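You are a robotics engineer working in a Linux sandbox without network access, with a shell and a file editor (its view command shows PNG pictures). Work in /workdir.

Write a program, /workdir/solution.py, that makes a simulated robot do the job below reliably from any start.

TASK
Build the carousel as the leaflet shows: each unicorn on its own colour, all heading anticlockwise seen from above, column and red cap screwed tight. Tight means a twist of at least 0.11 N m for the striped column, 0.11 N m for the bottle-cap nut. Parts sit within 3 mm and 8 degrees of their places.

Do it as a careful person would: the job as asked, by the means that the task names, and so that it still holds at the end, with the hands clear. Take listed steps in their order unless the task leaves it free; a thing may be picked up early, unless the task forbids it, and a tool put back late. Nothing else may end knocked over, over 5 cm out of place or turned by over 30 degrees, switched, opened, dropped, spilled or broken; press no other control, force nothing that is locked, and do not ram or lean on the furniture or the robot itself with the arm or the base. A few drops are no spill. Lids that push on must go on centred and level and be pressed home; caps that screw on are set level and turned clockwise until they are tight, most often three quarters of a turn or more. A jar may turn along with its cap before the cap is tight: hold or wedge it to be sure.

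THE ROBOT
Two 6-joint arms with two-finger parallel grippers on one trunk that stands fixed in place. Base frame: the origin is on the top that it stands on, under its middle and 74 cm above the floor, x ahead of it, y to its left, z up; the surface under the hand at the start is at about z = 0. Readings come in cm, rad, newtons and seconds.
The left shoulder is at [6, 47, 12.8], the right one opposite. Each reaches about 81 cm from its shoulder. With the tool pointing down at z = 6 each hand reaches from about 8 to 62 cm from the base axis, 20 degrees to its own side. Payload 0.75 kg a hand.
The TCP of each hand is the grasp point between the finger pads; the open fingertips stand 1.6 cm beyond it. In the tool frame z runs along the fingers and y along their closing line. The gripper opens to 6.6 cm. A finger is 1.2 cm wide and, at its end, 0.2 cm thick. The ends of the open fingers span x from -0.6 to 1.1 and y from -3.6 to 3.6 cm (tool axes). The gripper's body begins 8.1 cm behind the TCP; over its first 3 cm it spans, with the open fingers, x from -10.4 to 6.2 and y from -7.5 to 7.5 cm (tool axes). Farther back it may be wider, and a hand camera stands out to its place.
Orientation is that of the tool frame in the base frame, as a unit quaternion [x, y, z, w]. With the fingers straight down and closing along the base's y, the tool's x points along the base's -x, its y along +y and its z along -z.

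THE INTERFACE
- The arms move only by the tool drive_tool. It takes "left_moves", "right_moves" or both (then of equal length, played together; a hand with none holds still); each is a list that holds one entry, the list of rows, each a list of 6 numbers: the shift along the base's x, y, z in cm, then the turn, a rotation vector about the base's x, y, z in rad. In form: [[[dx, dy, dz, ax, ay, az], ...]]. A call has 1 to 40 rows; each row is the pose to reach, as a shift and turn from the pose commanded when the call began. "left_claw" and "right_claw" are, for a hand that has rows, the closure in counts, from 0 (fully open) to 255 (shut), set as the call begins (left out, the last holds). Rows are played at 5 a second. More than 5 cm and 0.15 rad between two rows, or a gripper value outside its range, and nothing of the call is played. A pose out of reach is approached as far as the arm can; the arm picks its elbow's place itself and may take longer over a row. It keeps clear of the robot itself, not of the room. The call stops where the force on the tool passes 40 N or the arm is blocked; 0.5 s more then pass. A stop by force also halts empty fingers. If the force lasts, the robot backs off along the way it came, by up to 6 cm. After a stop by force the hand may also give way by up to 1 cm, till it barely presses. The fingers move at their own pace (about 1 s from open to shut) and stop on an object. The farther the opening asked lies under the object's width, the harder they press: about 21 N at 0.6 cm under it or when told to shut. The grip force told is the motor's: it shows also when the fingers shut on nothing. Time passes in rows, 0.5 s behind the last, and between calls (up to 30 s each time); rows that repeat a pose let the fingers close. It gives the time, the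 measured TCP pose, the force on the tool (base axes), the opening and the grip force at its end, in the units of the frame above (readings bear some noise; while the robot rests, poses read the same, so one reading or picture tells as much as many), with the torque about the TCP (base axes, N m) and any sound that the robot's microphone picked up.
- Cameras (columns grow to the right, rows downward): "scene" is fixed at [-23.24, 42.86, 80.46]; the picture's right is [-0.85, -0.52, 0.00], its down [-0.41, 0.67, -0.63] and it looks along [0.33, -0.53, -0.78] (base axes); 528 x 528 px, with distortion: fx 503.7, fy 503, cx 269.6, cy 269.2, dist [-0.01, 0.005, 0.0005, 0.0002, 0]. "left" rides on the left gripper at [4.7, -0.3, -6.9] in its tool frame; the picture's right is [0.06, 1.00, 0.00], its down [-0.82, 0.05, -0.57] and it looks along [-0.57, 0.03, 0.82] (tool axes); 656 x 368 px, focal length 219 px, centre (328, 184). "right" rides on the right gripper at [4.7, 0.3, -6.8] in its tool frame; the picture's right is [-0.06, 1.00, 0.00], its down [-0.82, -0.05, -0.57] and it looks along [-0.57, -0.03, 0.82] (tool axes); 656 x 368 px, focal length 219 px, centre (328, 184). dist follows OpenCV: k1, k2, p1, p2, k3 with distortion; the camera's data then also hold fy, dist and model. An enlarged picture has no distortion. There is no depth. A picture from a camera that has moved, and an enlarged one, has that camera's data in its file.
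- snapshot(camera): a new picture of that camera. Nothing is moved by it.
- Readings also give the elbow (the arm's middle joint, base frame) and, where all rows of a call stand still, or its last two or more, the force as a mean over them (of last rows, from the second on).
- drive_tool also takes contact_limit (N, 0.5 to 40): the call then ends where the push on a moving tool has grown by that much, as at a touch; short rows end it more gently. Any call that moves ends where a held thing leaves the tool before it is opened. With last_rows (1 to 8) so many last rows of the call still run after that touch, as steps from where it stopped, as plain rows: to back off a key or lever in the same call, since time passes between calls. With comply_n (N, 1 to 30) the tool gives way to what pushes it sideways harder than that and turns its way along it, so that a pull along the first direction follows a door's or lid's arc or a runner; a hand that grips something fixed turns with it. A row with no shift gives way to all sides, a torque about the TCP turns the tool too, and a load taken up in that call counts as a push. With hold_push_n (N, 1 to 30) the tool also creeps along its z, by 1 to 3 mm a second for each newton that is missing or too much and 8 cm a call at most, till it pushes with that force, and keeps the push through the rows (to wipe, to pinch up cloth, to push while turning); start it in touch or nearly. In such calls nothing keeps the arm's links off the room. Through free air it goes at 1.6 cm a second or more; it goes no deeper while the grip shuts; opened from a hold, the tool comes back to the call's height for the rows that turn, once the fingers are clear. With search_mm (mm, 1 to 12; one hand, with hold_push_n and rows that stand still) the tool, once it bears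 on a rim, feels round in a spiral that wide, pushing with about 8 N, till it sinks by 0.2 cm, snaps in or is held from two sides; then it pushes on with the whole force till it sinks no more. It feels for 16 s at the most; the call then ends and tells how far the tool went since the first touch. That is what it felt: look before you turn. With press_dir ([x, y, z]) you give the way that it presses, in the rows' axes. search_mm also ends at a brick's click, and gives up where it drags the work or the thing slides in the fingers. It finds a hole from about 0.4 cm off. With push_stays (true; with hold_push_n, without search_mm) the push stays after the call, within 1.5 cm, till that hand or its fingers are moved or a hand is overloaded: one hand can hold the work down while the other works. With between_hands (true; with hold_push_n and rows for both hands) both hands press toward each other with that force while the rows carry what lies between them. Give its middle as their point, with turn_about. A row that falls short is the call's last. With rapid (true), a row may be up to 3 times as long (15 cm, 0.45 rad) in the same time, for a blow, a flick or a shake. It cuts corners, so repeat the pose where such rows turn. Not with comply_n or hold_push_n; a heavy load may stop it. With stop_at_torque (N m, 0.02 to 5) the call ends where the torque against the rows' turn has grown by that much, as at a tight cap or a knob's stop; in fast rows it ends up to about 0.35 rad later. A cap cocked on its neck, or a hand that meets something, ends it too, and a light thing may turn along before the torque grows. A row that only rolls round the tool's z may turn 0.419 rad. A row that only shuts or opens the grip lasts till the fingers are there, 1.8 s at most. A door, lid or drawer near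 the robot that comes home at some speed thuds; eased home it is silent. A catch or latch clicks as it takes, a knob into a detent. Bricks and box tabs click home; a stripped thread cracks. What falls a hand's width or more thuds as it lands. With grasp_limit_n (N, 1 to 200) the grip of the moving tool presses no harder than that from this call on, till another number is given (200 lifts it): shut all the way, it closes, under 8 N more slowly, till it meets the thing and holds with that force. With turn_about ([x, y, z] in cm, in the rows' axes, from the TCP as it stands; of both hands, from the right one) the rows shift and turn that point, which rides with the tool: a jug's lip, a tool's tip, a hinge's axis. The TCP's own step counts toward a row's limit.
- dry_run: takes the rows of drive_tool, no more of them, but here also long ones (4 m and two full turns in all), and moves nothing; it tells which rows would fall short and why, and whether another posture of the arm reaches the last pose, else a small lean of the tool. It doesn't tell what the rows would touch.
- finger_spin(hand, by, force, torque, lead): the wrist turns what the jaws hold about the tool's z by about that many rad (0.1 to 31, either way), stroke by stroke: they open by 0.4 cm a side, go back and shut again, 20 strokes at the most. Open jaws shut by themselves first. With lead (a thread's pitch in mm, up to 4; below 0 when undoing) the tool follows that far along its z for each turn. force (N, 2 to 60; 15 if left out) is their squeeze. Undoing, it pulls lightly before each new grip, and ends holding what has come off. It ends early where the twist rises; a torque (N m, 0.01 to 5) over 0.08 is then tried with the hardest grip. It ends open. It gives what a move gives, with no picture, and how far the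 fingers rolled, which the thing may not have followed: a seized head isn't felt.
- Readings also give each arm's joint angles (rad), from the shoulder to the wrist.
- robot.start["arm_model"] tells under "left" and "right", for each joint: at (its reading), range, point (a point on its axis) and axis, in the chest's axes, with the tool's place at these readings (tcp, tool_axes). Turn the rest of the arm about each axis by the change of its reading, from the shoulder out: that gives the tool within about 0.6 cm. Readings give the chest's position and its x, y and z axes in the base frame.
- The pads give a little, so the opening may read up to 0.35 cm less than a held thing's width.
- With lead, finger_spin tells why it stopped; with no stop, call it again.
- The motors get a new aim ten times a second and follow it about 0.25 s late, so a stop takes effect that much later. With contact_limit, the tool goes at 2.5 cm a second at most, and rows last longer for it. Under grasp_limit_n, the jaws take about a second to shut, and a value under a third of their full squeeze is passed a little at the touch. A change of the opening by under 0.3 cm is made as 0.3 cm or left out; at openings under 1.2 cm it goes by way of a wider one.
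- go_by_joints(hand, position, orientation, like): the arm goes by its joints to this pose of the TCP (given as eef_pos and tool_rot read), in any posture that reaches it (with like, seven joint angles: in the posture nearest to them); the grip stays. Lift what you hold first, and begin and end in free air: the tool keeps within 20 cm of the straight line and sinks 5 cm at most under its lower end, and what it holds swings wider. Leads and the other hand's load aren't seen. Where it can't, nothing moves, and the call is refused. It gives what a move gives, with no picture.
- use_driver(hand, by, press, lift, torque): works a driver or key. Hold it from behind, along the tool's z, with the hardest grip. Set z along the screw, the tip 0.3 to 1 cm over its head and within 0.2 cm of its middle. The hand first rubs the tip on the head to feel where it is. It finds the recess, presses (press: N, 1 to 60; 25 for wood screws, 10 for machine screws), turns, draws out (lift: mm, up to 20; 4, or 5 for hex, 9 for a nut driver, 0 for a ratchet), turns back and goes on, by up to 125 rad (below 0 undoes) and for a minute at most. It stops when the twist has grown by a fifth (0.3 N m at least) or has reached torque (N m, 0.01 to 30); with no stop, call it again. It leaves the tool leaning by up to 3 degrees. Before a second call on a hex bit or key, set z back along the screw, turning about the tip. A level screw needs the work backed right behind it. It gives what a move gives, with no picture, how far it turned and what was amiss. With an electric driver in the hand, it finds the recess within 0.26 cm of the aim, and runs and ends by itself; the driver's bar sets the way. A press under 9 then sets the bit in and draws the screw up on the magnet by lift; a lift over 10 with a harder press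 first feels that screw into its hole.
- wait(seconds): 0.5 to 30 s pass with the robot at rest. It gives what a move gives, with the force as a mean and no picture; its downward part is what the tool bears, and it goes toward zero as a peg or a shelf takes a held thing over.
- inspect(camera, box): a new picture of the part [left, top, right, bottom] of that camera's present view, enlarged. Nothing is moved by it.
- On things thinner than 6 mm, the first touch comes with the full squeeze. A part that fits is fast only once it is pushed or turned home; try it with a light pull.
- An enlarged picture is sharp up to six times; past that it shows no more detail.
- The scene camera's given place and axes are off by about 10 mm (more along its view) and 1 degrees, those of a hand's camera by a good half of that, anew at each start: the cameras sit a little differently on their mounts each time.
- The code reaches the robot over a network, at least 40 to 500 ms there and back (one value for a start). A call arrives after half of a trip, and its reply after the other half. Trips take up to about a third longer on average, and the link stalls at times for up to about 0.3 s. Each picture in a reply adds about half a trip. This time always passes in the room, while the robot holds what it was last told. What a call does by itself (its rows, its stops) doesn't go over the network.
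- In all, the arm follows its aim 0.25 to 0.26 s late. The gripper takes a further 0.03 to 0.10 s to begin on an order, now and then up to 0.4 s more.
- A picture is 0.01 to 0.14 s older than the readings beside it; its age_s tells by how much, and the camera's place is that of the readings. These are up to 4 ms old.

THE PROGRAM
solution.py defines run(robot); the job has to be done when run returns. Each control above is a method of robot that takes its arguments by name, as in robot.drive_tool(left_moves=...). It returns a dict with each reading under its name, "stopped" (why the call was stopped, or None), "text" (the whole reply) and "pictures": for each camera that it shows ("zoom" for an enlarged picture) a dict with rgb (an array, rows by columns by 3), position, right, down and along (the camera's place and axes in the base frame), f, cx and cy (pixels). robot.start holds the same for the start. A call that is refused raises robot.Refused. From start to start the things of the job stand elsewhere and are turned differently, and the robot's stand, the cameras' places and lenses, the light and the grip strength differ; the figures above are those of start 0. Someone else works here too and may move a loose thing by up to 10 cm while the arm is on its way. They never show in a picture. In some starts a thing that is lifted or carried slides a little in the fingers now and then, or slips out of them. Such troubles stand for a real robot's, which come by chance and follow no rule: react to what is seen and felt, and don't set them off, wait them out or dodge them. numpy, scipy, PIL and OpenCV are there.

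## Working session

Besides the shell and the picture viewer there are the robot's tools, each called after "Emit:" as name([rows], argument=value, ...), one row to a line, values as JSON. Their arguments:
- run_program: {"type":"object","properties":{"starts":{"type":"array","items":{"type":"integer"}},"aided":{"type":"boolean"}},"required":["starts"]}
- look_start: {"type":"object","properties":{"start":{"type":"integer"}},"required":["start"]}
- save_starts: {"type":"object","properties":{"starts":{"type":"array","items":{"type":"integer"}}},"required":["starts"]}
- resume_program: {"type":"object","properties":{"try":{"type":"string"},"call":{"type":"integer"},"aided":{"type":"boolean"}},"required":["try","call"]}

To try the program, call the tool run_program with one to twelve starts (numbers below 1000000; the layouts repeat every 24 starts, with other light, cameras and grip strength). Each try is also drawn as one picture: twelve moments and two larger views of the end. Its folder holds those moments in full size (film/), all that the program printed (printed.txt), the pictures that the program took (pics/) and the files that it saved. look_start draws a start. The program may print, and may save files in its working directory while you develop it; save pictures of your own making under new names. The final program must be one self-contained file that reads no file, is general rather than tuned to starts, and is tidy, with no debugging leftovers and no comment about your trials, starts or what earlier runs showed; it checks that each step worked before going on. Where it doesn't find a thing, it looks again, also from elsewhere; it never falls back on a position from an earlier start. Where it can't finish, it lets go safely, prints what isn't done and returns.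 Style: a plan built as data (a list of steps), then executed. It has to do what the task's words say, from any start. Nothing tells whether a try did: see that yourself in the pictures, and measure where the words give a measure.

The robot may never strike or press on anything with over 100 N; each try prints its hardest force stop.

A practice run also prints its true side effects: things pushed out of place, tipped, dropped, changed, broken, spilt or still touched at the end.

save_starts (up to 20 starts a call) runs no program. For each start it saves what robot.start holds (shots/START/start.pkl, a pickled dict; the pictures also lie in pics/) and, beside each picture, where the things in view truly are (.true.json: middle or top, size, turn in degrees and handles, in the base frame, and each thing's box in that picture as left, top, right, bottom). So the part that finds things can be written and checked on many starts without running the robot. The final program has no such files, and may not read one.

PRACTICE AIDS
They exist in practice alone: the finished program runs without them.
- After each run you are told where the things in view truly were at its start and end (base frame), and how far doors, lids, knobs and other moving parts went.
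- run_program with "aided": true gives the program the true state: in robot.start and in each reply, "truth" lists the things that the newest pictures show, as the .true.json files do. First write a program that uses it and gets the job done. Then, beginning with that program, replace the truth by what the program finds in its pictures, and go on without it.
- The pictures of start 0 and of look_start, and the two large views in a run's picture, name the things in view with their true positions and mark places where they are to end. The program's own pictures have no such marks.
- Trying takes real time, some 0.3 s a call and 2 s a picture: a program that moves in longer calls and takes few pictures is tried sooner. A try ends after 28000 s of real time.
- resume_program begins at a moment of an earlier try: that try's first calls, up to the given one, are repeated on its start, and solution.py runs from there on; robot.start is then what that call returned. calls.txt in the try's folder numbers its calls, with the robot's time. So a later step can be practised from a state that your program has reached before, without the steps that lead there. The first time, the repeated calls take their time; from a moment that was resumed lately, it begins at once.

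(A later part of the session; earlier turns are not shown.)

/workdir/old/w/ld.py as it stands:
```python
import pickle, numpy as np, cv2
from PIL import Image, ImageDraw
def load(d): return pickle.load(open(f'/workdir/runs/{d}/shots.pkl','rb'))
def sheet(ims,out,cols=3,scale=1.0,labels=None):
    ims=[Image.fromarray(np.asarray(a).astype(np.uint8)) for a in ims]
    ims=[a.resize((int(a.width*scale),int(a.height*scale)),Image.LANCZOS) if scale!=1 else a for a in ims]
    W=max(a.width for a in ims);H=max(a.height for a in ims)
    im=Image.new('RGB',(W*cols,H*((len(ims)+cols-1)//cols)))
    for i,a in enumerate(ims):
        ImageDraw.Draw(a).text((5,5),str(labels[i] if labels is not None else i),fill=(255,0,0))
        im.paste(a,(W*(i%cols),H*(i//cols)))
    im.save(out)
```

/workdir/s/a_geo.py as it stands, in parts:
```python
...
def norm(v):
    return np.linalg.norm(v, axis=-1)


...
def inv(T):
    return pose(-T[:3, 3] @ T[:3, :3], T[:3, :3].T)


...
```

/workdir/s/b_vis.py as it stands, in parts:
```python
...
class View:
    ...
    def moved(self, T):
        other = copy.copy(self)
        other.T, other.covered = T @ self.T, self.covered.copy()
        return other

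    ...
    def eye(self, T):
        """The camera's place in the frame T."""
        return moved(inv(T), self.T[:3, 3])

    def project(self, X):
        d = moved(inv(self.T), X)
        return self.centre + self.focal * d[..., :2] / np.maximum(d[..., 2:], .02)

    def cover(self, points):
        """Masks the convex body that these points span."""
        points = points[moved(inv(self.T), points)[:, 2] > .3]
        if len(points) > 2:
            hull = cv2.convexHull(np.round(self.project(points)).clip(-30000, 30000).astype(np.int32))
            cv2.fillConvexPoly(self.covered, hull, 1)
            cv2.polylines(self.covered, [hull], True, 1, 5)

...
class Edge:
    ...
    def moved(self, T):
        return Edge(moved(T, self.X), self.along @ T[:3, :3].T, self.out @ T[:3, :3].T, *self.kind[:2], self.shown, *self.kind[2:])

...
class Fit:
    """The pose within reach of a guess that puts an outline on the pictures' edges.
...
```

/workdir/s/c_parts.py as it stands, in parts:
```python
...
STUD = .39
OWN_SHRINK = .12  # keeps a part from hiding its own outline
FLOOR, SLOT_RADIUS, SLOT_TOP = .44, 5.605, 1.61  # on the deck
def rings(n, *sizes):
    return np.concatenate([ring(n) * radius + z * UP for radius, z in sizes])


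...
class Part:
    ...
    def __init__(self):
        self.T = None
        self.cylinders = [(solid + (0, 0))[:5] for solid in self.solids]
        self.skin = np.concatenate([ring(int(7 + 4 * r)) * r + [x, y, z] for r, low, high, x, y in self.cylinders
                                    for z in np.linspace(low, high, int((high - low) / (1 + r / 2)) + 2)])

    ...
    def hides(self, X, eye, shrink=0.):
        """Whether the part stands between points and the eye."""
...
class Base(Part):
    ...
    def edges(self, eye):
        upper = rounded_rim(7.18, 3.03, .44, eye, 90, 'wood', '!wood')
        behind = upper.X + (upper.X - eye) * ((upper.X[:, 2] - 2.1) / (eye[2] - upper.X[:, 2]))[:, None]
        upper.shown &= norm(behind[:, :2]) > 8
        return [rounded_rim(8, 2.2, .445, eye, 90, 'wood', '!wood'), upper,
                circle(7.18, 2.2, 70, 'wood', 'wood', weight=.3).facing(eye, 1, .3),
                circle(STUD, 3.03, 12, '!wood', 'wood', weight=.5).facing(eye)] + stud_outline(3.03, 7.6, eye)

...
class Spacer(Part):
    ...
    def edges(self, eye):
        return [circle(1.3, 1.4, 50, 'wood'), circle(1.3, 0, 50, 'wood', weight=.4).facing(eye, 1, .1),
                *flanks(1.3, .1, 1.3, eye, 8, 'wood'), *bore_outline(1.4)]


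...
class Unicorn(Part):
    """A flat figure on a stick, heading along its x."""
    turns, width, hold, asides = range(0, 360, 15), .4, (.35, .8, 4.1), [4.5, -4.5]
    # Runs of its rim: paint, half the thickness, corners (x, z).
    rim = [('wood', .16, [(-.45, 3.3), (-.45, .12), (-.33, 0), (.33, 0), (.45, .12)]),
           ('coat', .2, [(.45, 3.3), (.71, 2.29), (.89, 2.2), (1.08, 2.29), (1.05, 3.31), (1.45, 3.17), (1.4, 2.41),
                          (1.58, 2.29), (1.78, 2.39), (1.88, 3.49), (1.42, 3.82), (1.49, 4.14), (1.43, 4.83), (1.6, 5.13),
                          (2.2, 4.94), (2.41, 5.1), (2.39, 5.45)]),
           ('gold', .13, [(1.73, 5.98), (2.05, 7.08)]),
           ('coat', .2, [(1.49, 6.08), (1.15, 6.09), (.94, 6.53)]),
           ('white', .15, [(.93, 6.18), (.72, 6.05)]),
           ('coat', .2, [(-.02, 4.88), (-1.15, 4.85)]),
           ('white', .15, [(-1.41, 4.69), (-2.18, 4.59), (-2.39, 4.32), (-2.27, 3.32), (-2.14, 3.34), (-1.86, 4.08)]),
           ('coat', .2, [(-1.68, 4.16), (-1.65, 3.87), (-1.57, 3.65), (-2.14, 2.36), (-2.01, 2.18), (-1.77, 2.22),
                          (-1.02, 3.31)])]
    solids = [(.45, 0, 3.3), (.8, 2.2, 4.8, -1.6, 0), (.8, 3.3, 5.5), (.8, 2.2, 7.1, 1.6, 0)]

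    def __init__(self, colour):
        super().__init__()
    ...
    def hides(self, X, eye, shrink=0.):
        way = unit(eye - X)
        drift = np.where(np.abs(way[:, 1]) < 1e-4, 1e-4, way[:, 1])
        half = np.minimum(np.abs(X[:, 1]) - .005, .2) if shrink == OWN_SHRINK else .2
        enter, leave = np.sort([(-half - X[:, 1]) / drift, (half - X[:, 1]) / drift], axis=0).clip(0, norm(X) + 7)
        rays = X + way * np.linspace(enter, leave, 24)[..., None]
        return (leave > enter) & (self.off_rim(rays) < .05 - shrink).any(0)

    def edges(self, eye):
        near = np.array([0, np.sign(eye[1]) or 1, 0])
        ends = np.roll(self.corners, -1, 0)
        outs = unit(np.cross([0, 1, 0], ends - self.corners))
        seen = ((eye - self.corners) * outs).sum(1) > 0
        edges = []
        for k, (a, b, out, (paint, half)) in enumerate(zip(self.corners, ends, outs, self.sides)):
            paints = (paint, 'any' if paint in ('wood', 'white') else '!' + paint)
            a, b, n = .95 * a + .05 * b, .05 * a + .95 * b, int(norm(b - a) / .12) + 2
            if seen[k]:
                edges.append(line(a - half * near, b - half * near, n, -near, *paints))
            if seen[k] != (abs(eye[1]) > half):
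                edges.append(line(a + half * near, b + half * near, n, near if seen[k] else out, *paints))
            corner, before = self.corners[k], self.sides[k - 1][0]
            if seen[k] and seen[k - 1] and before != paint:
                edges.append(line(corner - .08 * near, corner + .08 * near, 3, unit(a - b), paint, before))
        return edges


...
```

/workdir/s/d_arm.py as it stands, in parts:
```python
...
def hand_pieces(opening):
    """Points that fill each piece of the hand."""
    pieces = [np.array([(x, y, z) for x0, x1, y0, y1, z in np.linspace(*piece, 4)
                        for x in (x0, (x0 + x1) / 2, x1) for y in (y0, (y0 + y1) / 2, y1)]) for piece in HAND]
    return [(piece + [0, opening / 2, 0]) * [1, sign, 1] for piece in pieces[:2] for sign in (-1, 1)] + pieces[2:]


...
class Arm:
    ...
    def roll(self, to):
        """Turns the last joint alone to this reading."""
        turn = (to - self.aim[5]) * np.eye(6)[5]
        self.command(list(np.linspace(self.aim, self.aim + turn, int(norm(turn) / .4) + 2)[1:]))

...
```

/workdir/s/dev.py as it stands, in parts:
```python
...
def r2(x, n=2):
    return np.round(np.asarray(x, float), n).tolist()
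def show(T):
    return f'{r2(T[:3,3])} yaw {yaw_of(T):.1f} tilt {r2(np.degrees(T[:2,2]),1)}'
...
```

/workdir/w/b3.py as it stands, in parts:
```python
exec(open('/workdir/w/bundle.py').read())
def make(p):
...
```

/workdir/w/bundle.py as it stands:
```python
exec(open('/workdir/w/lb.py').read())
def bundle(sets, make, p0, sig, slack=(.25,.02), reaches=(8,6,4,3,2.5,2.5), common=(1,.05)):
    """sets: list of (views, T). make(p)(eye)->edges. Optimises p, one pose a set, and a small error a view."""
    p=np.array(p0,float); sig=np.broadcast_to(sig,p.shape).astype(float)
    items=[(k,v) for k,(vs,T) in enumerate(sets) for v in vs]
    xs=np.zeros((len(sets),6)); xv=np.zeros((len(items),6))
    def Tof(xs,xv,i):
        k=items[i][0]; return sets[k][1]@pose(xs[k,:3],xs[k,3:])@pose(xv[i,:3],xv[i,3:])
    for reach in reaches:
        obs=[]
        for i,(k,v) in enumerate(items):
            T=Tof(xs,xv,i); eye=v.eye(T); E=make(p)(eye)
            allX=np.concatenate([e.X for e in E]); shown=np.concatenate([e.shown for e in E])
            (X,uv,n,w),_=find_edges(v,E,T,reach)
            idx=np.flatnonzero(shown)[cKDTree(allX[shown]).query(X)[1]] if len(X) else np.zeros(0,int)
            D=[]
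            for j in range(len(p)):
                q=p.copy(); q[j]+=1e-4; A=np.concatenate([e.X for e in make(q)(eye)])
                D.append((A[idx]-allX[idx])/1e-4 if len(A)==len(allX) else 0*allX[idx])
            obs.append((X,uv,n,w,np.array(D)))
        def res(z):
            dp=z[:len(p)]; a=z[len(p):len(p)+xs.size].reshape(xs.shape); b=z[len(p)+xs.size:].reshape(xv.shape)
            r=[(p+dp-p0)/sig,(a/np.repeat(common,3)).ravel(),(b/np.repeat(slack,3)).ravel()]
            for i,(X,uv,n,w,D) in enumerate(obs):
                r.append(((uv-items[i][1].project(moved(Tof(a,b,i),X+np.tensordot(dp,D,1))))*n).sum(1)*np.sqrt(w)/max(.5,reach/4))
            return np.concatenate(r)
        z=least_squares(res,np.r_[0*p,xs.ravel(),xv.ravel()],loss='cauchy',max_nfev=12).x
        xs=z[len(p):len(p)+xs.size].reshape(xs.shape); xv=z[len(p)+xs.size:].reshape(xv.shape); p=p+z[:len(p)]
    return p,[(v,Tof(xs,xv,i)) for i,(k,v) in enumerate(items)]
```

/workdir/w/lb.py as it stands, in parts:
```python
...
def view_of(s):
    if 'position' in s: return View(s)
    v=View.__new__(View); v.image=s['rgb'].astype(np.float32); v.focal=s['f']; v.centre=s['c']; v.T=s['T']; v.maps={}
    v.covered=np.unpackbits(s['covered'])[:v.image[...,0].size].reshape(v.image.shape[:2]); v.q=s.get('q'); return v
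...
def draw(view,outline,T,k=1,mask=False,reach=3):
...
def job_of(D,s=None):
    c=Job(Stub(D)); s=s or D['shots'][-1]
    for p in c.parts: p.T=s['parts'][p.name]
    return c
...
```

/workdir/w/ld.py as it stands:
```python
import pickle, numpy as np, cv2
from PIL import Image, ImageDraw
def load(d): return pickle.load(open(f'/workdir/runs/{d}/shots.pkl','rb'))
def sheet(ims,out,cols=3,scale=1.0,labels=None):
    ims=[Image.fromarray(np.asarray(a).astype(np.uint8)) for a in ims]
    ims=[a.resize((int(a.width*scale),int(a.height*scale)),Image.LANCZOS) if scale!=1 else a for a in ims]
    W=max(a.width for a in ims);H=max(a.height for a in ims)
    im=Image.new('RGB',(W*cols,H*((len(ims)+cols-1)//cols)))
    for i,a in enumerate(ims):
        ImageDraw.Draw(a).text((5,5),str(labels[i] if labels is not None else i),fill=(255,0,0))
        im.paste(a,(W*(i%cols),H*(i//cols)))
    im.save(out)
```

Emit:
resume_program(try="029_start5", call=233, aided=true)

```text
start 5: the program ran to its end; ended at 632 s after 26 calls; force stops 0; side effects: uc pink is still touched; picture: runs/032_start5/film.png
truly, at the start (base frame, cm): carousel base middle [20.3, -2.3, 3.8], turned -42.0 degrees; wooden spacer middle [17.1, 22.8, 1.3], turned -81.0 degrees; carousel deck middle [4.9, -23.8, 1.6], turned 95.0 degrees; pink carousel unicorn middle [7.9, 24.0, 4.2], turned -90.0 degrees; yellow carousel unicorn middle [1.9, 24.0, 4.2], turned -90.0 degrees; green carousel unicorn middle [13.9, 24.0, 4.2], turned -90.0 degrees; blue carousel unicorn middle [7.9, 15.0, 4.2], turned -90.0 degrees; purple carousel unicorn middle [13.9, 15.0, 4.2], turned -90.0 degrees; striped canopy middle [22.2, -27.0, 3.0], turned 89.0 degrees; striped column middle [22.0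, 15.0, 6.8], turned 90.0 degrees; bottle-cap nut middle [19.3, 27.7, 1.3], turned 121.0 degrees; carousel leaflet middle [45.5, -6.5, 13.3], turned -96.0 degrees; rider board middle [12.5, 19.5, 1.1], turned -90.0 degrees; canopy board middle [13.4, -26.9, 0.3], turned -91.0 degrees
truly, at the end (base frame, cm): carousel base middle [20.4, -2.5, 3.8], turned -43.0 degrees; carousel deck middle [20.4, -2.5, 5.4], turned 179.0 degrees; pink carousel unicorn middle [14.4, -0.4, 23.7], turned -45.0 degrees; yellow carousel unicorn middle [1.9, 24.2, 4.2], turned -90.0 degrees; green carousel unicorn middle [13.9, 24.2, 4.2], turned -90.0 degrees; blue carousel unicorn middle [7.9, 15.2, 4.2], turned -90.0 degrees; purple carousel unicorn middle [13.9, 15.2, 4.2], turned -90.0 degrees; striped canopy middle [22.2, -27.0, 3.0], turned 89.0 degrees; striped column middle [20.4, -2.5, 12.7], turned -6.0 degrees; bottle-cap nut middle [19.2, 27.9, 1.3], turned 122.0 degrees; canopy board middle [13.4, -26.9, 0.3], turned -91.0 degrees; rider board middle [12.4, 19.7, 1.1], turned -90.0 degrees; carousel leaflet middle [45.5, -6.5, 13.3], turned -96.0 degrees
584 refit pink unicorn True [#0 sh 0.72 sup 153 d [0.23, 0.34, 0.05] [-0.5, -0.5, 1.0]]
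592 settle n1 [0.02, 0.07, 0.1] [-0.0, 0.1, -0.3]
592 refit pink unicorn True [#1 sh 0.78 sup 120 d [0.04, 0.09, 0.01] [-0.3, -0.3, -0.2]]
595 settle n1 [-0.08, -0.09, 0.07] [-0.3, -0.0, -0.2]
602 pick pink unicorn grip [2.36, 0.0, 4.47] [-0.46, -0.0, -0.89] F [2.0, 2.6, -6.0] M [-0.08, 0.06, 0.05] open 0.19
Traceback (most recent call last):
  File "solution.py", line 1538, in run
    c.travel(arm, yawed(yaw, (14, 0, 20)) @ inv(arm.grip))
    ~~~~~~~~^^^^^^^^^^^^^^^^^^^^^^^^^^^^^^^^^^^^^^^^^^^^^^
  File "solution.py", line 1030, in travel
    raise Trouble(f'there is no free way for the {arm.side} hand')
<run_path>.Trouble: there is no free way for the left hand
```

```bash
cd /workdir/w; python3 - <<'E'
exec(open('/workdir/w/lb.py').read())
D=load('032_start5'); S=D['shots']
print([(i,int(s['f'])) for i,s in enumerate(S)])
sheet([s['rgb'] for s in S[2:]],'a.png',3,.7,range(2,30))
E
```

```text
[(0, 462), (1, 354), (2, 408), (3, 731), (4, 1086), (5, 801), (6, 1094), (7, 864), (8, 1086), (9, 709), (10, 1086)]
```

View /workdir/w/a.png

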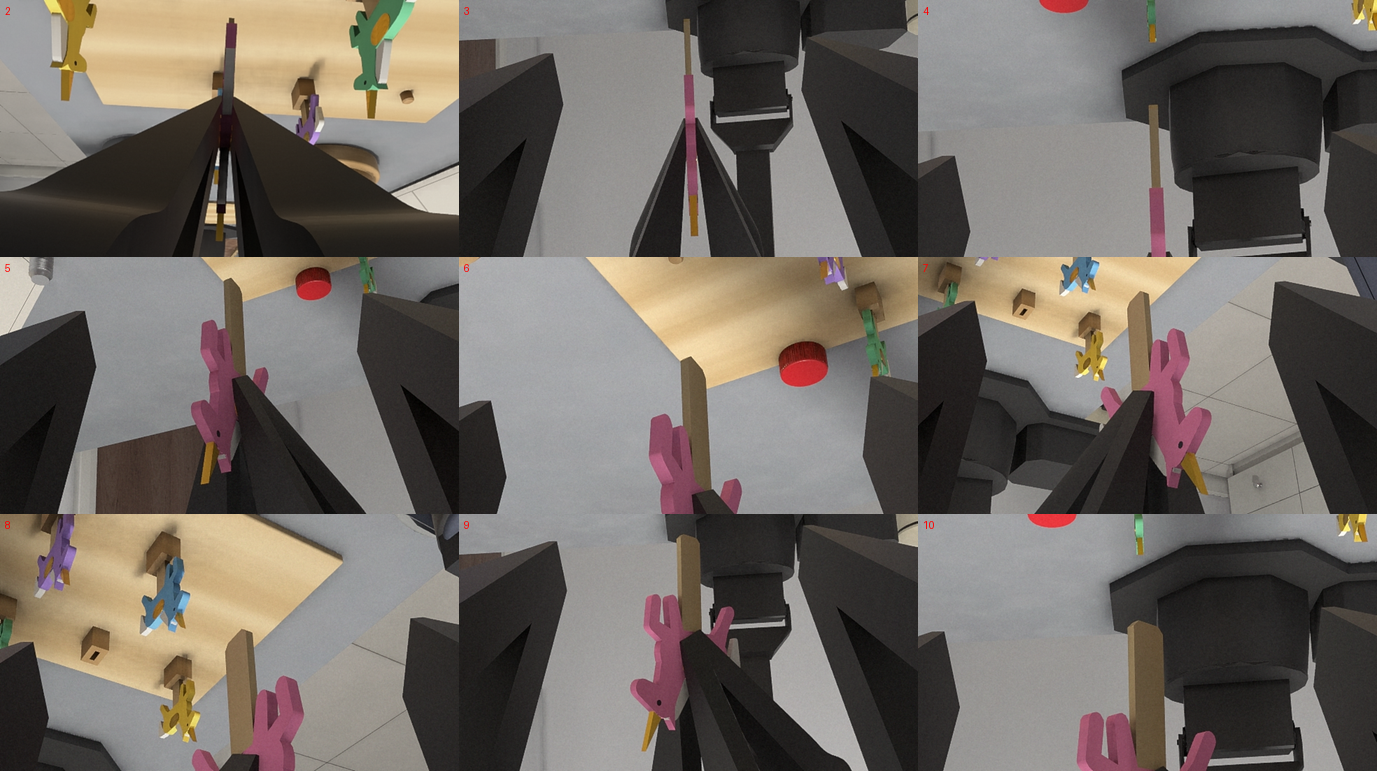

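```bash
cd /workdir/w; cat > b4.py <<'E'
exec(open('/workdir/w/bundle.py').read())
D=load('032_start5'); S=D['shots']
u=Unicorn('pink'); base=u.corners.copy(); N=len(base)
names=['wood','pink','gold','white']
def make(p):
    def f(eye):
        u.sides=[(n,p[names.index(n)]) for n,_ in u.sides]
        u.corners=base.copy(); u.corners[:,::2]+=p[4:].reshape(-1,2)
        E=u.edges(eye)
        for e in E: e.shown&=~u.hides(e.X,eye,OWN_SHRINK)
        return E
    return f
sets=[]
p0=np.r_[.12,.16,.12,.13,np.zeros(2*N)]
for i in (0,2,3,4,5,6,7,8,9,10):
    v=view_of(S[i]); T=S[i]['parts']['pink unicorn']
    if i>2:
        tool=T@inv(S[2]['parts']['pink unicorn'])@S[2]['tool']
        for sg in (1,-1):
            v.cover(moved(tool,(hand_pieces(.3)[0]*[1,sg,1])))
    T=Fit([v],make(p0),T,(.4,.03),.7).T
    sets.append(([v],T))
def mk(p): return make(np.r_[p,np.zeros(2*N)])
p,fits=bundle(sets,mk,p0[:4],.05,slack=(.001,.0001),common=(.15,.02),reaches=(5,4,3,2.5))
print(r2(p,3))
ims=[]
for v,T in fits:
    print(show(T))
    im=draw(v,mk(p),T,2); x=v.project(moved(T,[0,0,3]))*2; x=np.clip(x,[200,368],[1112,368]).astype(int)
    ims.append(im[:,x[0]-200:x[0]+200])
sheet(ims,'a.png',5,.75)
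E
time python3 b4.py
```

```text
[0.1, 0.141, 0.123, 0.138]
[8.1, 24.95, 1.63] yaw -90.8 tilt [-2.0, -0.0]
[7.7, 24.35, 5.48] yaw -87.8 tilt [-0.8, -10.5]
[14.03, 0.28, 20.08] yaw -89.9 tilt [0.2, -0.3]
[14.03, -0.11, 20.1] yaw -90.3 tilt [0.5, -0.1]
[13.99, 0.01, 19.86] yaw -89.4 tilt [0.0, -1.7]
[13.99, 0.02, 19.88] yaw -89.4 tilt [-0.1, -2.0]
[13.94, 0.08, 20.14] yaw -89.6 tilt [0.4, -2.0]
[13.91, 0.1, 20.1] yaw -89.8 tilt [0.4, -2.3]
[14.03, -0.02, 20.12] yaw -44.9 tilt [1.3, -0.3]
[14.02, -0.04, 20.12] yaw -44.4 tilt [1.6, -0.5]
real	0m7.205s
user	0m10.836s
sys	0m0.131s
```

View /workdir/w/a.png

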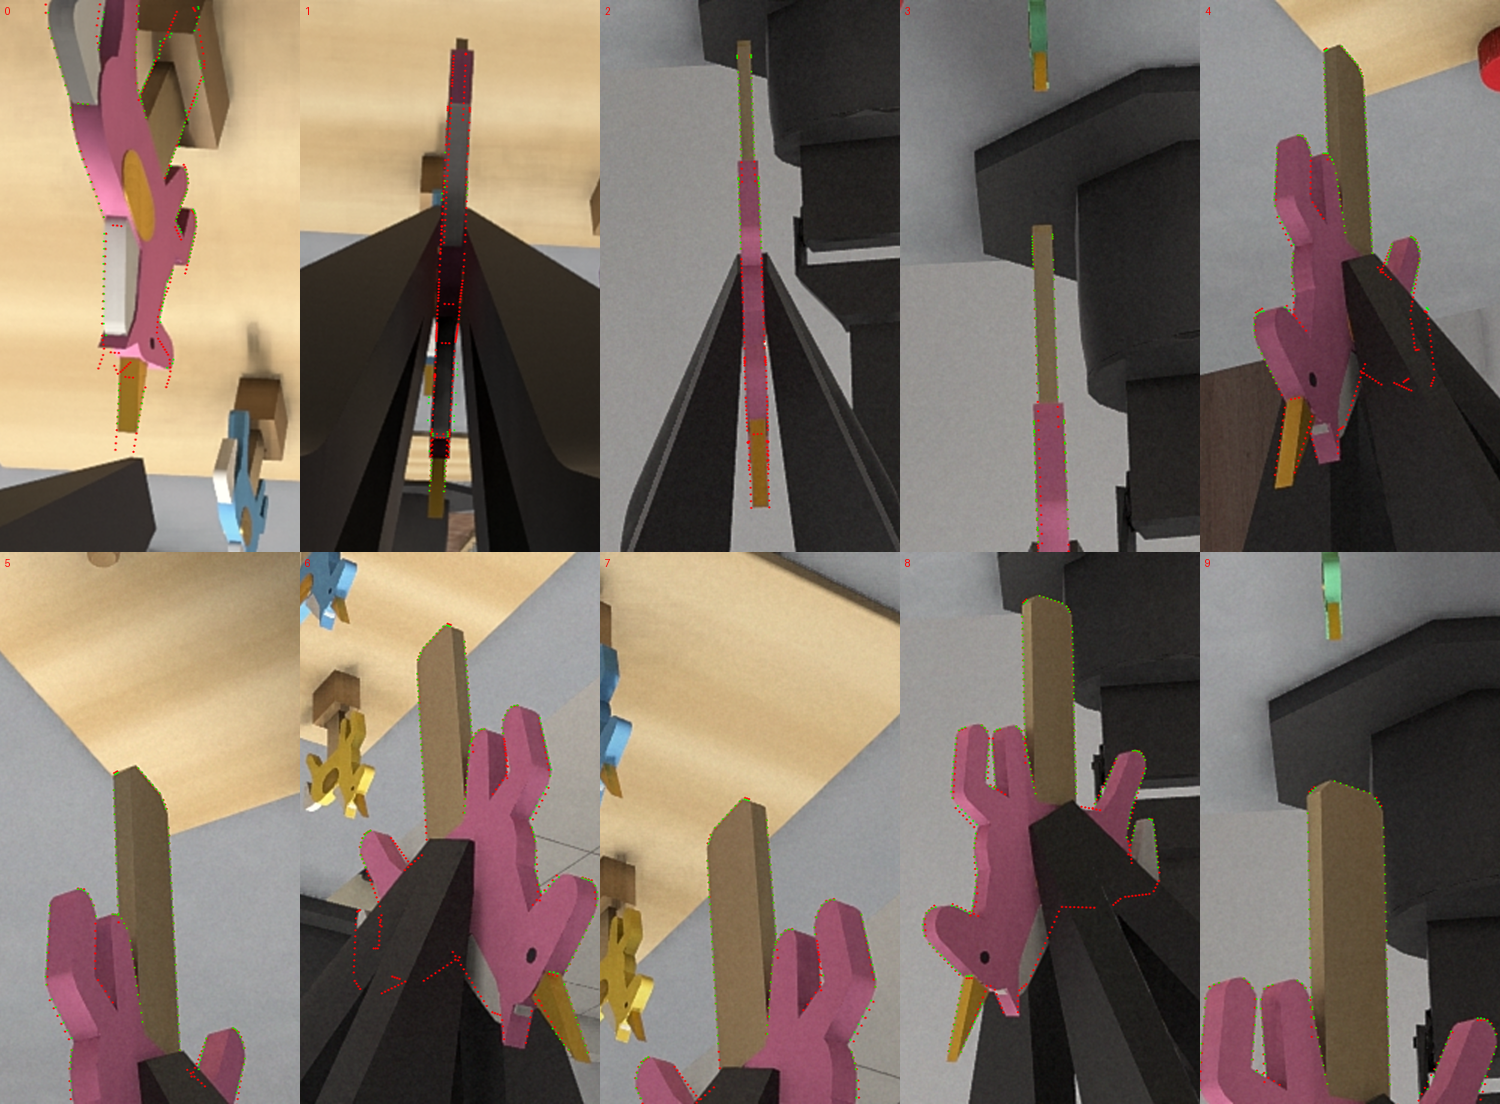

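```bash
cd /workdir/s; python3 - <<'E'
s=open('c_parts.py').read()
s=s.replace("('coat', .2,","('coat', .15,").replace("('wood', .16,","('wood', .1,").replace("('gold', .13,","('gold', .12,").replace("('white', .15,","('white', .14,")
s=s.replace("np.minimum(np.abs(X[:, 1]) - .005, .2) if shrink == OWN_SHRINK else .2","np.abs(X[:, 1]) - .005 if shrink == OWN_SHRINK else .17")
s=s.replace("range(0, 360, 15), .4, (.35","range(0, 360, 15), .3, (.35")
open('c_parts.py','w').write(s)
E
cd ../w; cat > b4.py <<'E'
exec(open('/workdir/w/bundle.py').read())
D=load('032_start5'); S=D['shots']
u=Unicorn('pink'); base=u.corners.copy(); N=len(base)
def make(p):
    def f(eye):
        u.corners=base.copy(); E0=u.edges(eye)
        hid=[u.hides(e.X,eye,OWN_SHRINK) for e in E0]
        # move the points by the corners' shifts, so that their number stays
        d=np.zeros((N,3)); d[:,::2]=p.reshape(-1,2)
        A,B=base,np.roll(base,-1,0)
        for e,h in zip(E0,hid):
            e.shown&=~h
            X=e.X*[1,0,1]; t=np.clip(((X[:,None]-A)*(B-A)).sum(2)/norm(B-A)**2,0,1)
            k=norm(X[:,None]-A-t[...,None]*(B-A)).argmin(1); t=t[np.arange(len(X)),k][:,None]
            e.X=e.X+d[k]*(1-t)+d[(k+1)%N]*t
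            e.shown&=~((e.X[:,2]<1.7)&(eye[2]>0)&HOLD[0])
        return E0
    return f
HOLD=[False]
sets=[]
p0=np.zeros(2*N)
for i in (0,1,2,3,5,6,7,8,9,10):
    v=view_of(S[i]); T=S[i]['parts']['pink unicorn'] if i else S[1]['parts']['pink unicorn']
    if i>2:
        tool=T@inv(S[2]['parts']['pink unicorn'])@S[2]['tool']
        for sg in (1,-1):
            v.cover(moved(tool,(hand_pieces(.3)[0]*[1,sg,1])))
    if i<2: v.cover(moved(T,rings(8,(1,0),(1,1.5))))
    f=Fit([v],u.outline,T,(.2,.02),.4); print(i,r2(f.share),show(f.T),show(T))
    sets.append(([v],f.T))
v=view_of(S[0]); c=job_of(D,S[0])
p,fits=bundle(sets,make,p0,.05,slack=(.001,.0001),common=(.15,.02),reaches=(5,3,2.5))
C=base[:,::2]+p.reshape(-1,2); print(r2(C)); print(r2(p.reshape(-1,2)))
ims=[]
for v,T in fits:
    im=draw(v,make(p),T,2); x=v.project(moved(T,[0,0,3]))*2; x=np.clip(x,[200,368],[1112,368]).astype(int)
    ims.append(im[:,x[0]-200:x[0]+200])
sheet(ims,'a.png',5,.75)
E
time python3 b4.py
```

```text
0 0.51 [7.81, 24.33, 0.82] yaw -88.7 tilt [-2.5, 1.7] [7.7, 24.28, 0.72] yaw -89.1 tilt [-1.7, 1.5]
1 0.4 [7.72, 24.37, 0.73] yaw -89.3 tilt [-1.7, 1.8] [7.7, 24.28, 0.72] yaw -89.1 tilt [-1.7, 1.5]
2 0.19 [7.71, 24.68, 5.63] yaw -88.0 tilt [-1.7, 0.6] [7.73, 24.71, 5.64] yaw -88.4 tilt [-1.7, 0.7]
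3 0.86 [14.03, 0.24, 20.06] yaw -89.8 tilt [0.1, -0.1] [14.14, 0.17, 20.04] yaw -90.0 tilt [-0.2, -0.2]
5 0.8 [14.02, 0.07, 19.82] yaw -89.5 tilt [0.2, -1.2] [14.14, 0.17, 20.04] yaw -90.0 tilt [-0.2, -0.2]
6 0.75 [13.98, -0.01, 19.9] yaw -89.5 tilt [0.4, -1.1] [14.14, 0.17, 20.04] yaw -90.0 tilt [-0.2, -0.2]
7 0.69 [13.89, 0.15, 20.06] yaw -90.0 tilt [0.1, -1.6] [14.14, 0.17, 20.04] yaw -90.0 tilt [-0.2, -0.2]
8 0.72 [13.93, 0.08, 20.12] yaw -89.8 tilt [-0.3, -1.5] [14.14, 0.17, 20.04] yaw -90.0 tilt [-0.2, -0.2]
9 0.82 [14.03, 0.05, 20.1] yaw -44.7 tilt [1.3, -0.0] [13.94, 0.2, 20.18] yaw -45.0 tilt [0.5, 0.1]
10 0.86 [14.02, 0.01, 20.1] yaw -44.2 tilt [1.6, -0.1] [13.94, 0.2, 20.18] yaw -45.0 tilt [0.5, 0.1]
[[-0.44, 3.3], [-0.45, 0.14], [-0.3, -0.01], [0.31, -0.02], [0.46, 0.13], [0.46, 3.37], [0.72, 2.29], [0.91, 2.17], [1.11, 2.27], [1.03, 3.29], [1.49, 3.16], [1.4, 2.42], [1.58, 2.26], [1.78, 2.35], [1.91, 3.36], [1.39, 3.72], [1.48, 3.99], [1.43, 4.59], [1.56, 5.11], [2.23, 4.93], [2.43, 5.11], [2.41, 5.39], [1.72, 5.93], [2.04, 7.06], [1.44, 6.11], [1.15, 6.2], [0.91, 6.53], [0.85, 6.28], [0.65, 6.13], [-0.09, 5.04], [-1.15, 4.99], [-1.46, 4.77], [-2.23, 4.62], [-2.37, 4.36], [-2.24, 3.33], [-2.15, 3.33], [-1.76, 4.1], [-1.68, 4.16], [-1.66, 3.87], [-1.47, 3.61], [-2.13, 2.41], [-1.99, 2.2], [-1.77, 2.21], [-1.1, 3.33]]
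[[0.01, -0.0], [0.0, 0.02], [0.03, -0.01], [-0.02, -0.02], [0.01, 0.01], [0.01, 0.07], [0.01, -0.0], [0.02, -0.03], [0.03, -0.02], [-0.02, -0.02], [0.04, -0.01], [0.0, 0.01], [-0.0, -0.03], [0.0, -0.04], [0.03, -0.13], [-0.03, -0.1], [-0.01, -0.15], [0.0, -0.24], [-0.04, -0.02], [0.03, -0.01], [0.02, 0.01], [0.02, -0.06], [-0.01, -0.05], [-0.01, -0.02], [-0.05, 0.03], [0.0, 0.11], [-0.03, -0.0], [-0.08, 0.1], [-0.07, 0.08], [-0.07, 0.16], [-0.0, 0.14], [-0.05, 0.08], [-0.05, 0.03], [0.02, 0.04], [0.03, 0.01], [-0.01, -0.01], [0.1, 0.02], [-0.0, 0.0], [-0.01, -0.0], [0.1, -0.04], [0.01, 0.05], [0.02, 0.02], [0.0, -0.01], [-0.08, 0.02]]
real	0m25.024s
user	0m28.163s
sys	0m0.192s
```

```bash
cd /workdir/w; python3 - <<'E'
exec(open('/workdir/w/lb.py').read())
D=load('032_start5'); S=D['shots']; u=Unicorn('pink'); ims=[]
for i in (0,1,2):
    v=view_of(S[i]); T=S[max(i,1)]['parts']['pink unicorn']; f=Fit([v],u.outline,T,(.2,.02),.4)
    for o in (None,u.outline):
        im=draw(v,o,f.T,3,mask=o is not None); x=int(v.project(moved(T,[0,0,4]))[0]*3); w=170 if i==0 else 90
        ims.append(im[:,x-w:x+w])
cv2.imwrite('a.png',np.hstack(ims)[...,::-1])
E
```

```text
(no output)
```

View /workdir/w/a.png

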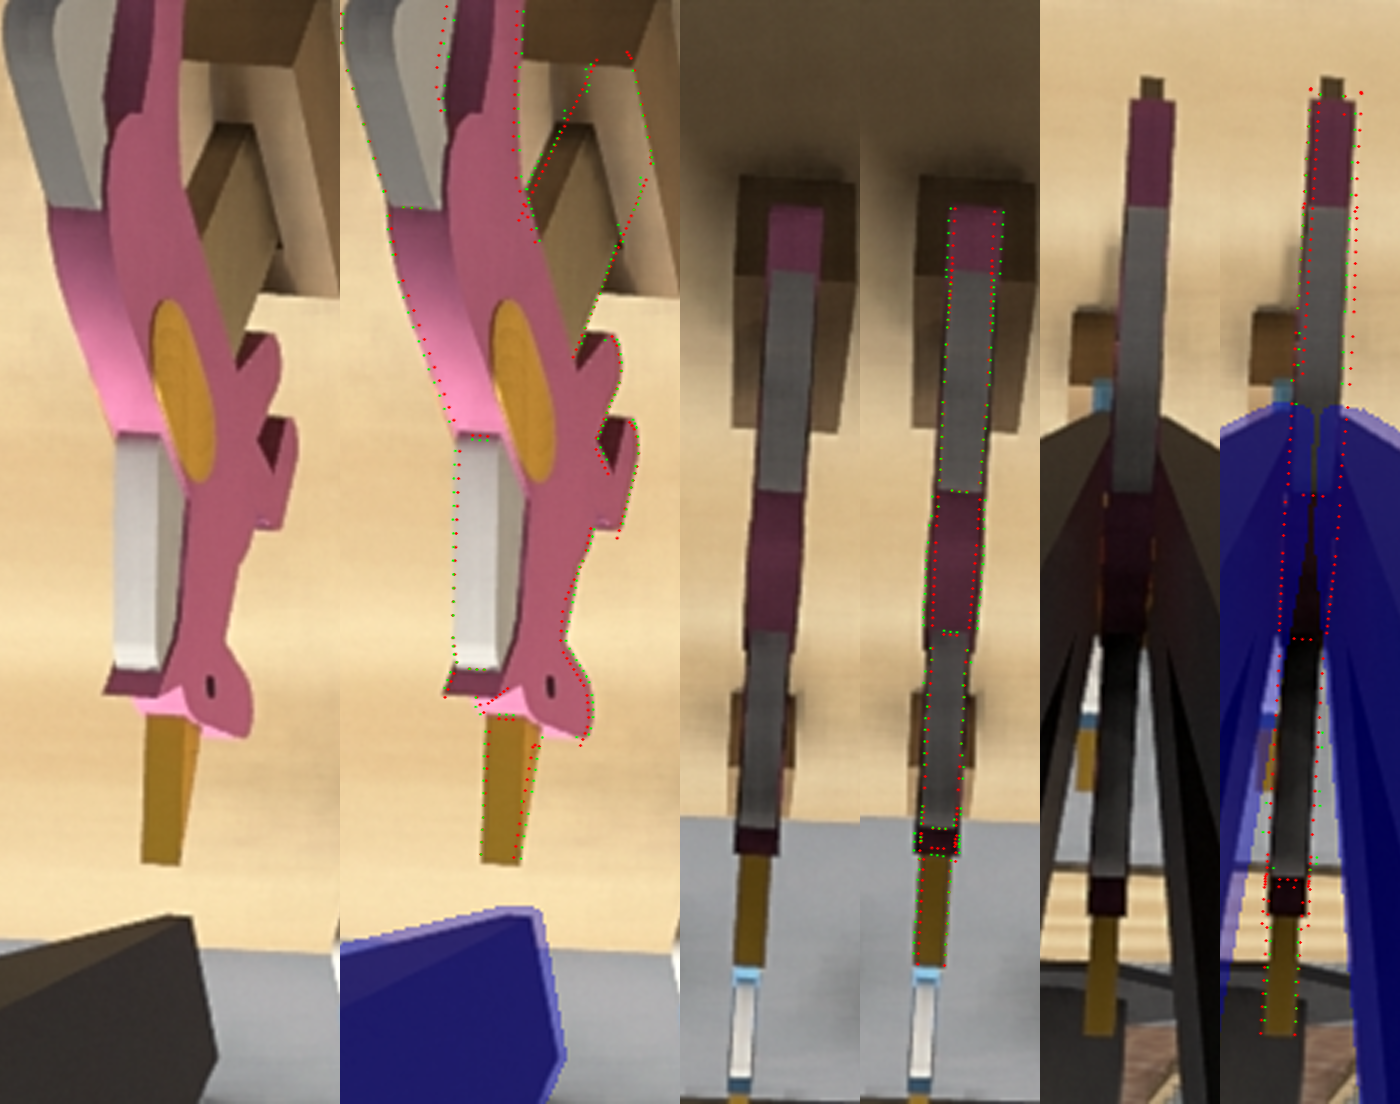

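```bash
cd /workdir/s; python3 - <<'E'
s=open('c_parts.py').read()
s=s.replace("('coat', .15,","('coat', .2,").replace("('wood', .1,","('wood', .15,").replace("('gold', .12,","('gold', .13,").replace("('white', .14,","('white', .16,")
s=s.replace("if shrink == OWN_SHRINK else .17","if shrink == OWN_SHRINK else .2")
s=s.replace("range(0, 360, 15), .3, (.35","range(0, 360, 15), .35, (.35")
s=s.replace("        self.T = None\n        self.cylinders","        self.T, self.held = None, False\n        self.cylinders")
s=s.replace("            paints = (paint, 'any'","            half *= SQUASH if self.held else 1\n            paints = (paint, 'any'")
s=s.replace("OWN_SHRINK = .12","SQUASH = .7  # how much thinner a unicorn looks between the fingers\nOWN_SHRINK = .12")
open('c_parts.py','w').write(s)
E
cd ../w; python3 - <<'E'
s=open('bundle.py').read()
s=s.replace("E=make(p)(eye)","CUR[0]=v; E=make(p)(eye)").replace("def bundle(","CUR=[None]\ndef bundle(")
open('bundle.py','w').write(s)
E
cat > b4.py <<'E'
exec(open('/workdir/w/bundle.py').read())
D=load('032_start5'); S=D['shots']
u=Unicorn('pink'); base=u.corners.copy(); N=len(base); names=['wood','pink','gold','white']
def make(p):
    def f(eye):
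        global SQUASH
        u.held=CUR[0].held; SQUASH=p[4]
        u.sides=[(n,p[names.index(n)]) for n,_ in u.sides]
        E0=u.edges(eye)
        hid=[u.hides(e.X,eye,OWN_SHRINK) for e in E0]
        d=np.zeros((N,3)); d[:,::2]=p[5:].reshape(-1,2)
        A,B=base,np.roll(base,-1,0)
        for e,h in zip(E0,hid):
            e.shown&=~h
            X=e.X*[1,0,1]; t=np.clip(((X[:,None]-A)*(B-A)).sum(2)/norm(B-A)**2,0,1)
            k=norm(X[:,None]-A-t[...,None]*(B-A)).argmin(1); t=t[np.arange(len(X)),k][:,None]
            e.X=e.X+d[k]*(1-t)+d[(k+1)%N]*t
        return E0
    return f
sets=[]
p0=np.r_[.15,.2,.13,.16,.7,np.zeros(2*N)]
for i in (0,1,2,3,5,6,7,8,9,10):
    v=view_of(S[i]); T=S[i]['parts']['pink unicorn'] if i else S[1]['parts']['pink unicorn']; v.held=u.held=i>1
    if i>2:
        tool=T@inv(S[2]['parts']['pink unicorn'])@S[2]['tool']
        for sg in (1,-1):
            v.cover(moved(tool,(hand_pieces(.3)[0]*[1,sg,1])))
    if i<1: v.cover(moved(T,rings(8,(1,0),(1,1.5))))
    f=Fit([v],u.outline,T,(.2,.02),.4); print(i,r2(f.share),show(f.T),show(T))
    sets.append(([v],f.T))
p,fits=bundle(sets,make,p0,np.r_[[.05]*4,.1,[.04]*2*N],slack=(.001,.0001),common=(.15,.02),reaches=(5,3,2.5))
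print(r2(p[:5],3)); C=base[:,::2]+p[5:].reshape(-1,2); print(r2(C)); print(r2(p[5:].reshape(-1,2)))
ims=[]
for v,T in fits:
    CUR[0]=v
    im=draw(v,make(p),T,2); x=v.project(moved(T,[0,0,3]))*2; x=np.clip(x,[200,368],[1112,368]).astype(int)
    ims.append(im[:,x[0]-200:x[0]+200])
sheet(ims,'a.png',5,.75)
E
time python3 b4.py
```

```text
0 0.75 [7.72, 24.33, 0.76] yaw -89.3 tilt [-1.7, 1.4] [7.7, 24.28, 0.72] yaw -89.1 tilt [-1.7, 1.5]
1 0.8 [7.74, 24.3, 0.66] yaw -89.4 tilt [-1.9, 1.7] [7.7, 24.28, 0.72] yaw -89.1 tilt [-1.7, 1.5]
2 0.42 [7.7, 24.63, 5.61] yaw -87.9 tilt [-1.6, 0.6] [7.73, 24.71, 5.64] yaw -88.4 tilt [-1.7, 0.7]
3 0.87 [14.03, 0.18, 20.03] yaw -89.8 tilt [0.2, -0.3] [14.14, 0.17, 20.04] yaw -90.0 tilt [-0.2, -0.2]
5 0.81 [14.01, 0.05, 19.84] yaw -89.5 tilt [0.2, -1.4] [14.14, 0.17, 20.04] yaw -90.0 tilt [-0.2, -0.2]
6 0.8 [14.02, 0.07, 19.84] yaw -89.5 tilt [0.0, -1.7] [14.14, 0.17, 20.04] yaw -90.0 tilt [-0.2, -0.2]
7 0.71 [13.88, 0.16, 20.07] yaw -89.7 tilt [0.0, -2.0] [14.14, 0.17, 20.04] yaw -90.0 tilt [-0.2, -0.2]
8 0.76 [13.89, 0.14, 20.06] yaw -89.7 tilt [0.1, -2.0] [14.14, 0.17, 20.04] yaw -90.0 tilt [-0.2, -0.2]
9 0.8 [14.03, 0.06, 20.09] yaw -44.3 tilt [1.4, -0.1] [13.94, 0.2, 20.18] yaw -45.0 tilt [0.5, 0.1]
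10 0.85 [14.02, 0.05, 20.09] yaw -44.3 tilt [1.6, -0.2] [13.94, 0.2, 20.18] yaw -45.0 tilt [0.5, 0.1]
[0.142, 0.204, 0.147, 0.154, 0.693]
[[-0.44, 3.3], [-0.45, 0.14], [-0.3, -0.01], [0.3, -0.02], [0.46, 0.13], [0.45, 3.32], [0.71, 2.28], [0.91, 2.18], [1.11, 2.29], [1.03, 3.3], [1.48, 3.16], [1.39, 2.42], [1.58, 2.26], [1.79, 2.37], [1.92, 3.38], [1.4, 3.74], [1.49, 4.03], [1.42, 4.63], [1.58, 5.13], [2.21, 4.95], [2.43, 5.12], [2.42, 5.41], [1.73, 5.94], [2.06, 7.11], [1.42, 6.13], [1.15, 6.12], [0.93, 6.53], [0.91, 6.2], [0.68, 6.08], [-0.06, 4.94], [-1.12, 4.83], [-1.47, 4.69], [-2.21, 4.59], [-2.4, 4.34], [-2.28, 3.33], [-2.1, 3.33], [-1.82, 4.08], [-1.68, 4.17], [-1.65, 3.87], [-1.54, 3.49], [-2.14, 2.4], [-1.99, 2.19], [-1.75, 2.21], [-1.09, 3.32]]
[[0.01, 0.0], [-0.0, 0.02], [0.03, -0.01], [-0.03, -0.02], [0.01, 0.01], [0.0, 0.02], [0.0, -0.01], [0.02, -0.02], [0.03, -0.0], [-0.02, -0.01], [0.03, -0.01], [-0.01, 0.01], [-0.0, -0.03], [0.01, -0.02], [0.04, -0.11], [-0.02, -0.08], [-0.0, -0.11], [-0.01, -0.2], [-0.02, -0.0], [0.01, 0.01], [0.02, 0.02], [0.03, -0.04], [0.0, -0.04], [0.01, 0.03], [-0.07, 0.05], [0.0, 0.03], [-0.01, 0.0], [-0.02, 0.02], [-0.04, 0.03], [-0.04, 0.06], [0.03, -0.02], [-0.06, -0.0], [-0.03, -0.0], [-0.01, 0.02], [-0.01, 0.01], [0.04, -0.01], [0.04, -0.0], [-0.0, 0.01], [-0.0, -0.0], [0.03, -0.16], [-0.0, 0.04], [0.02, 0.01], [0.02, -0.01], [-0.07, 0.01]]
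real	0m20.993s
user	0m24.325s
sys	0m0.096s
```

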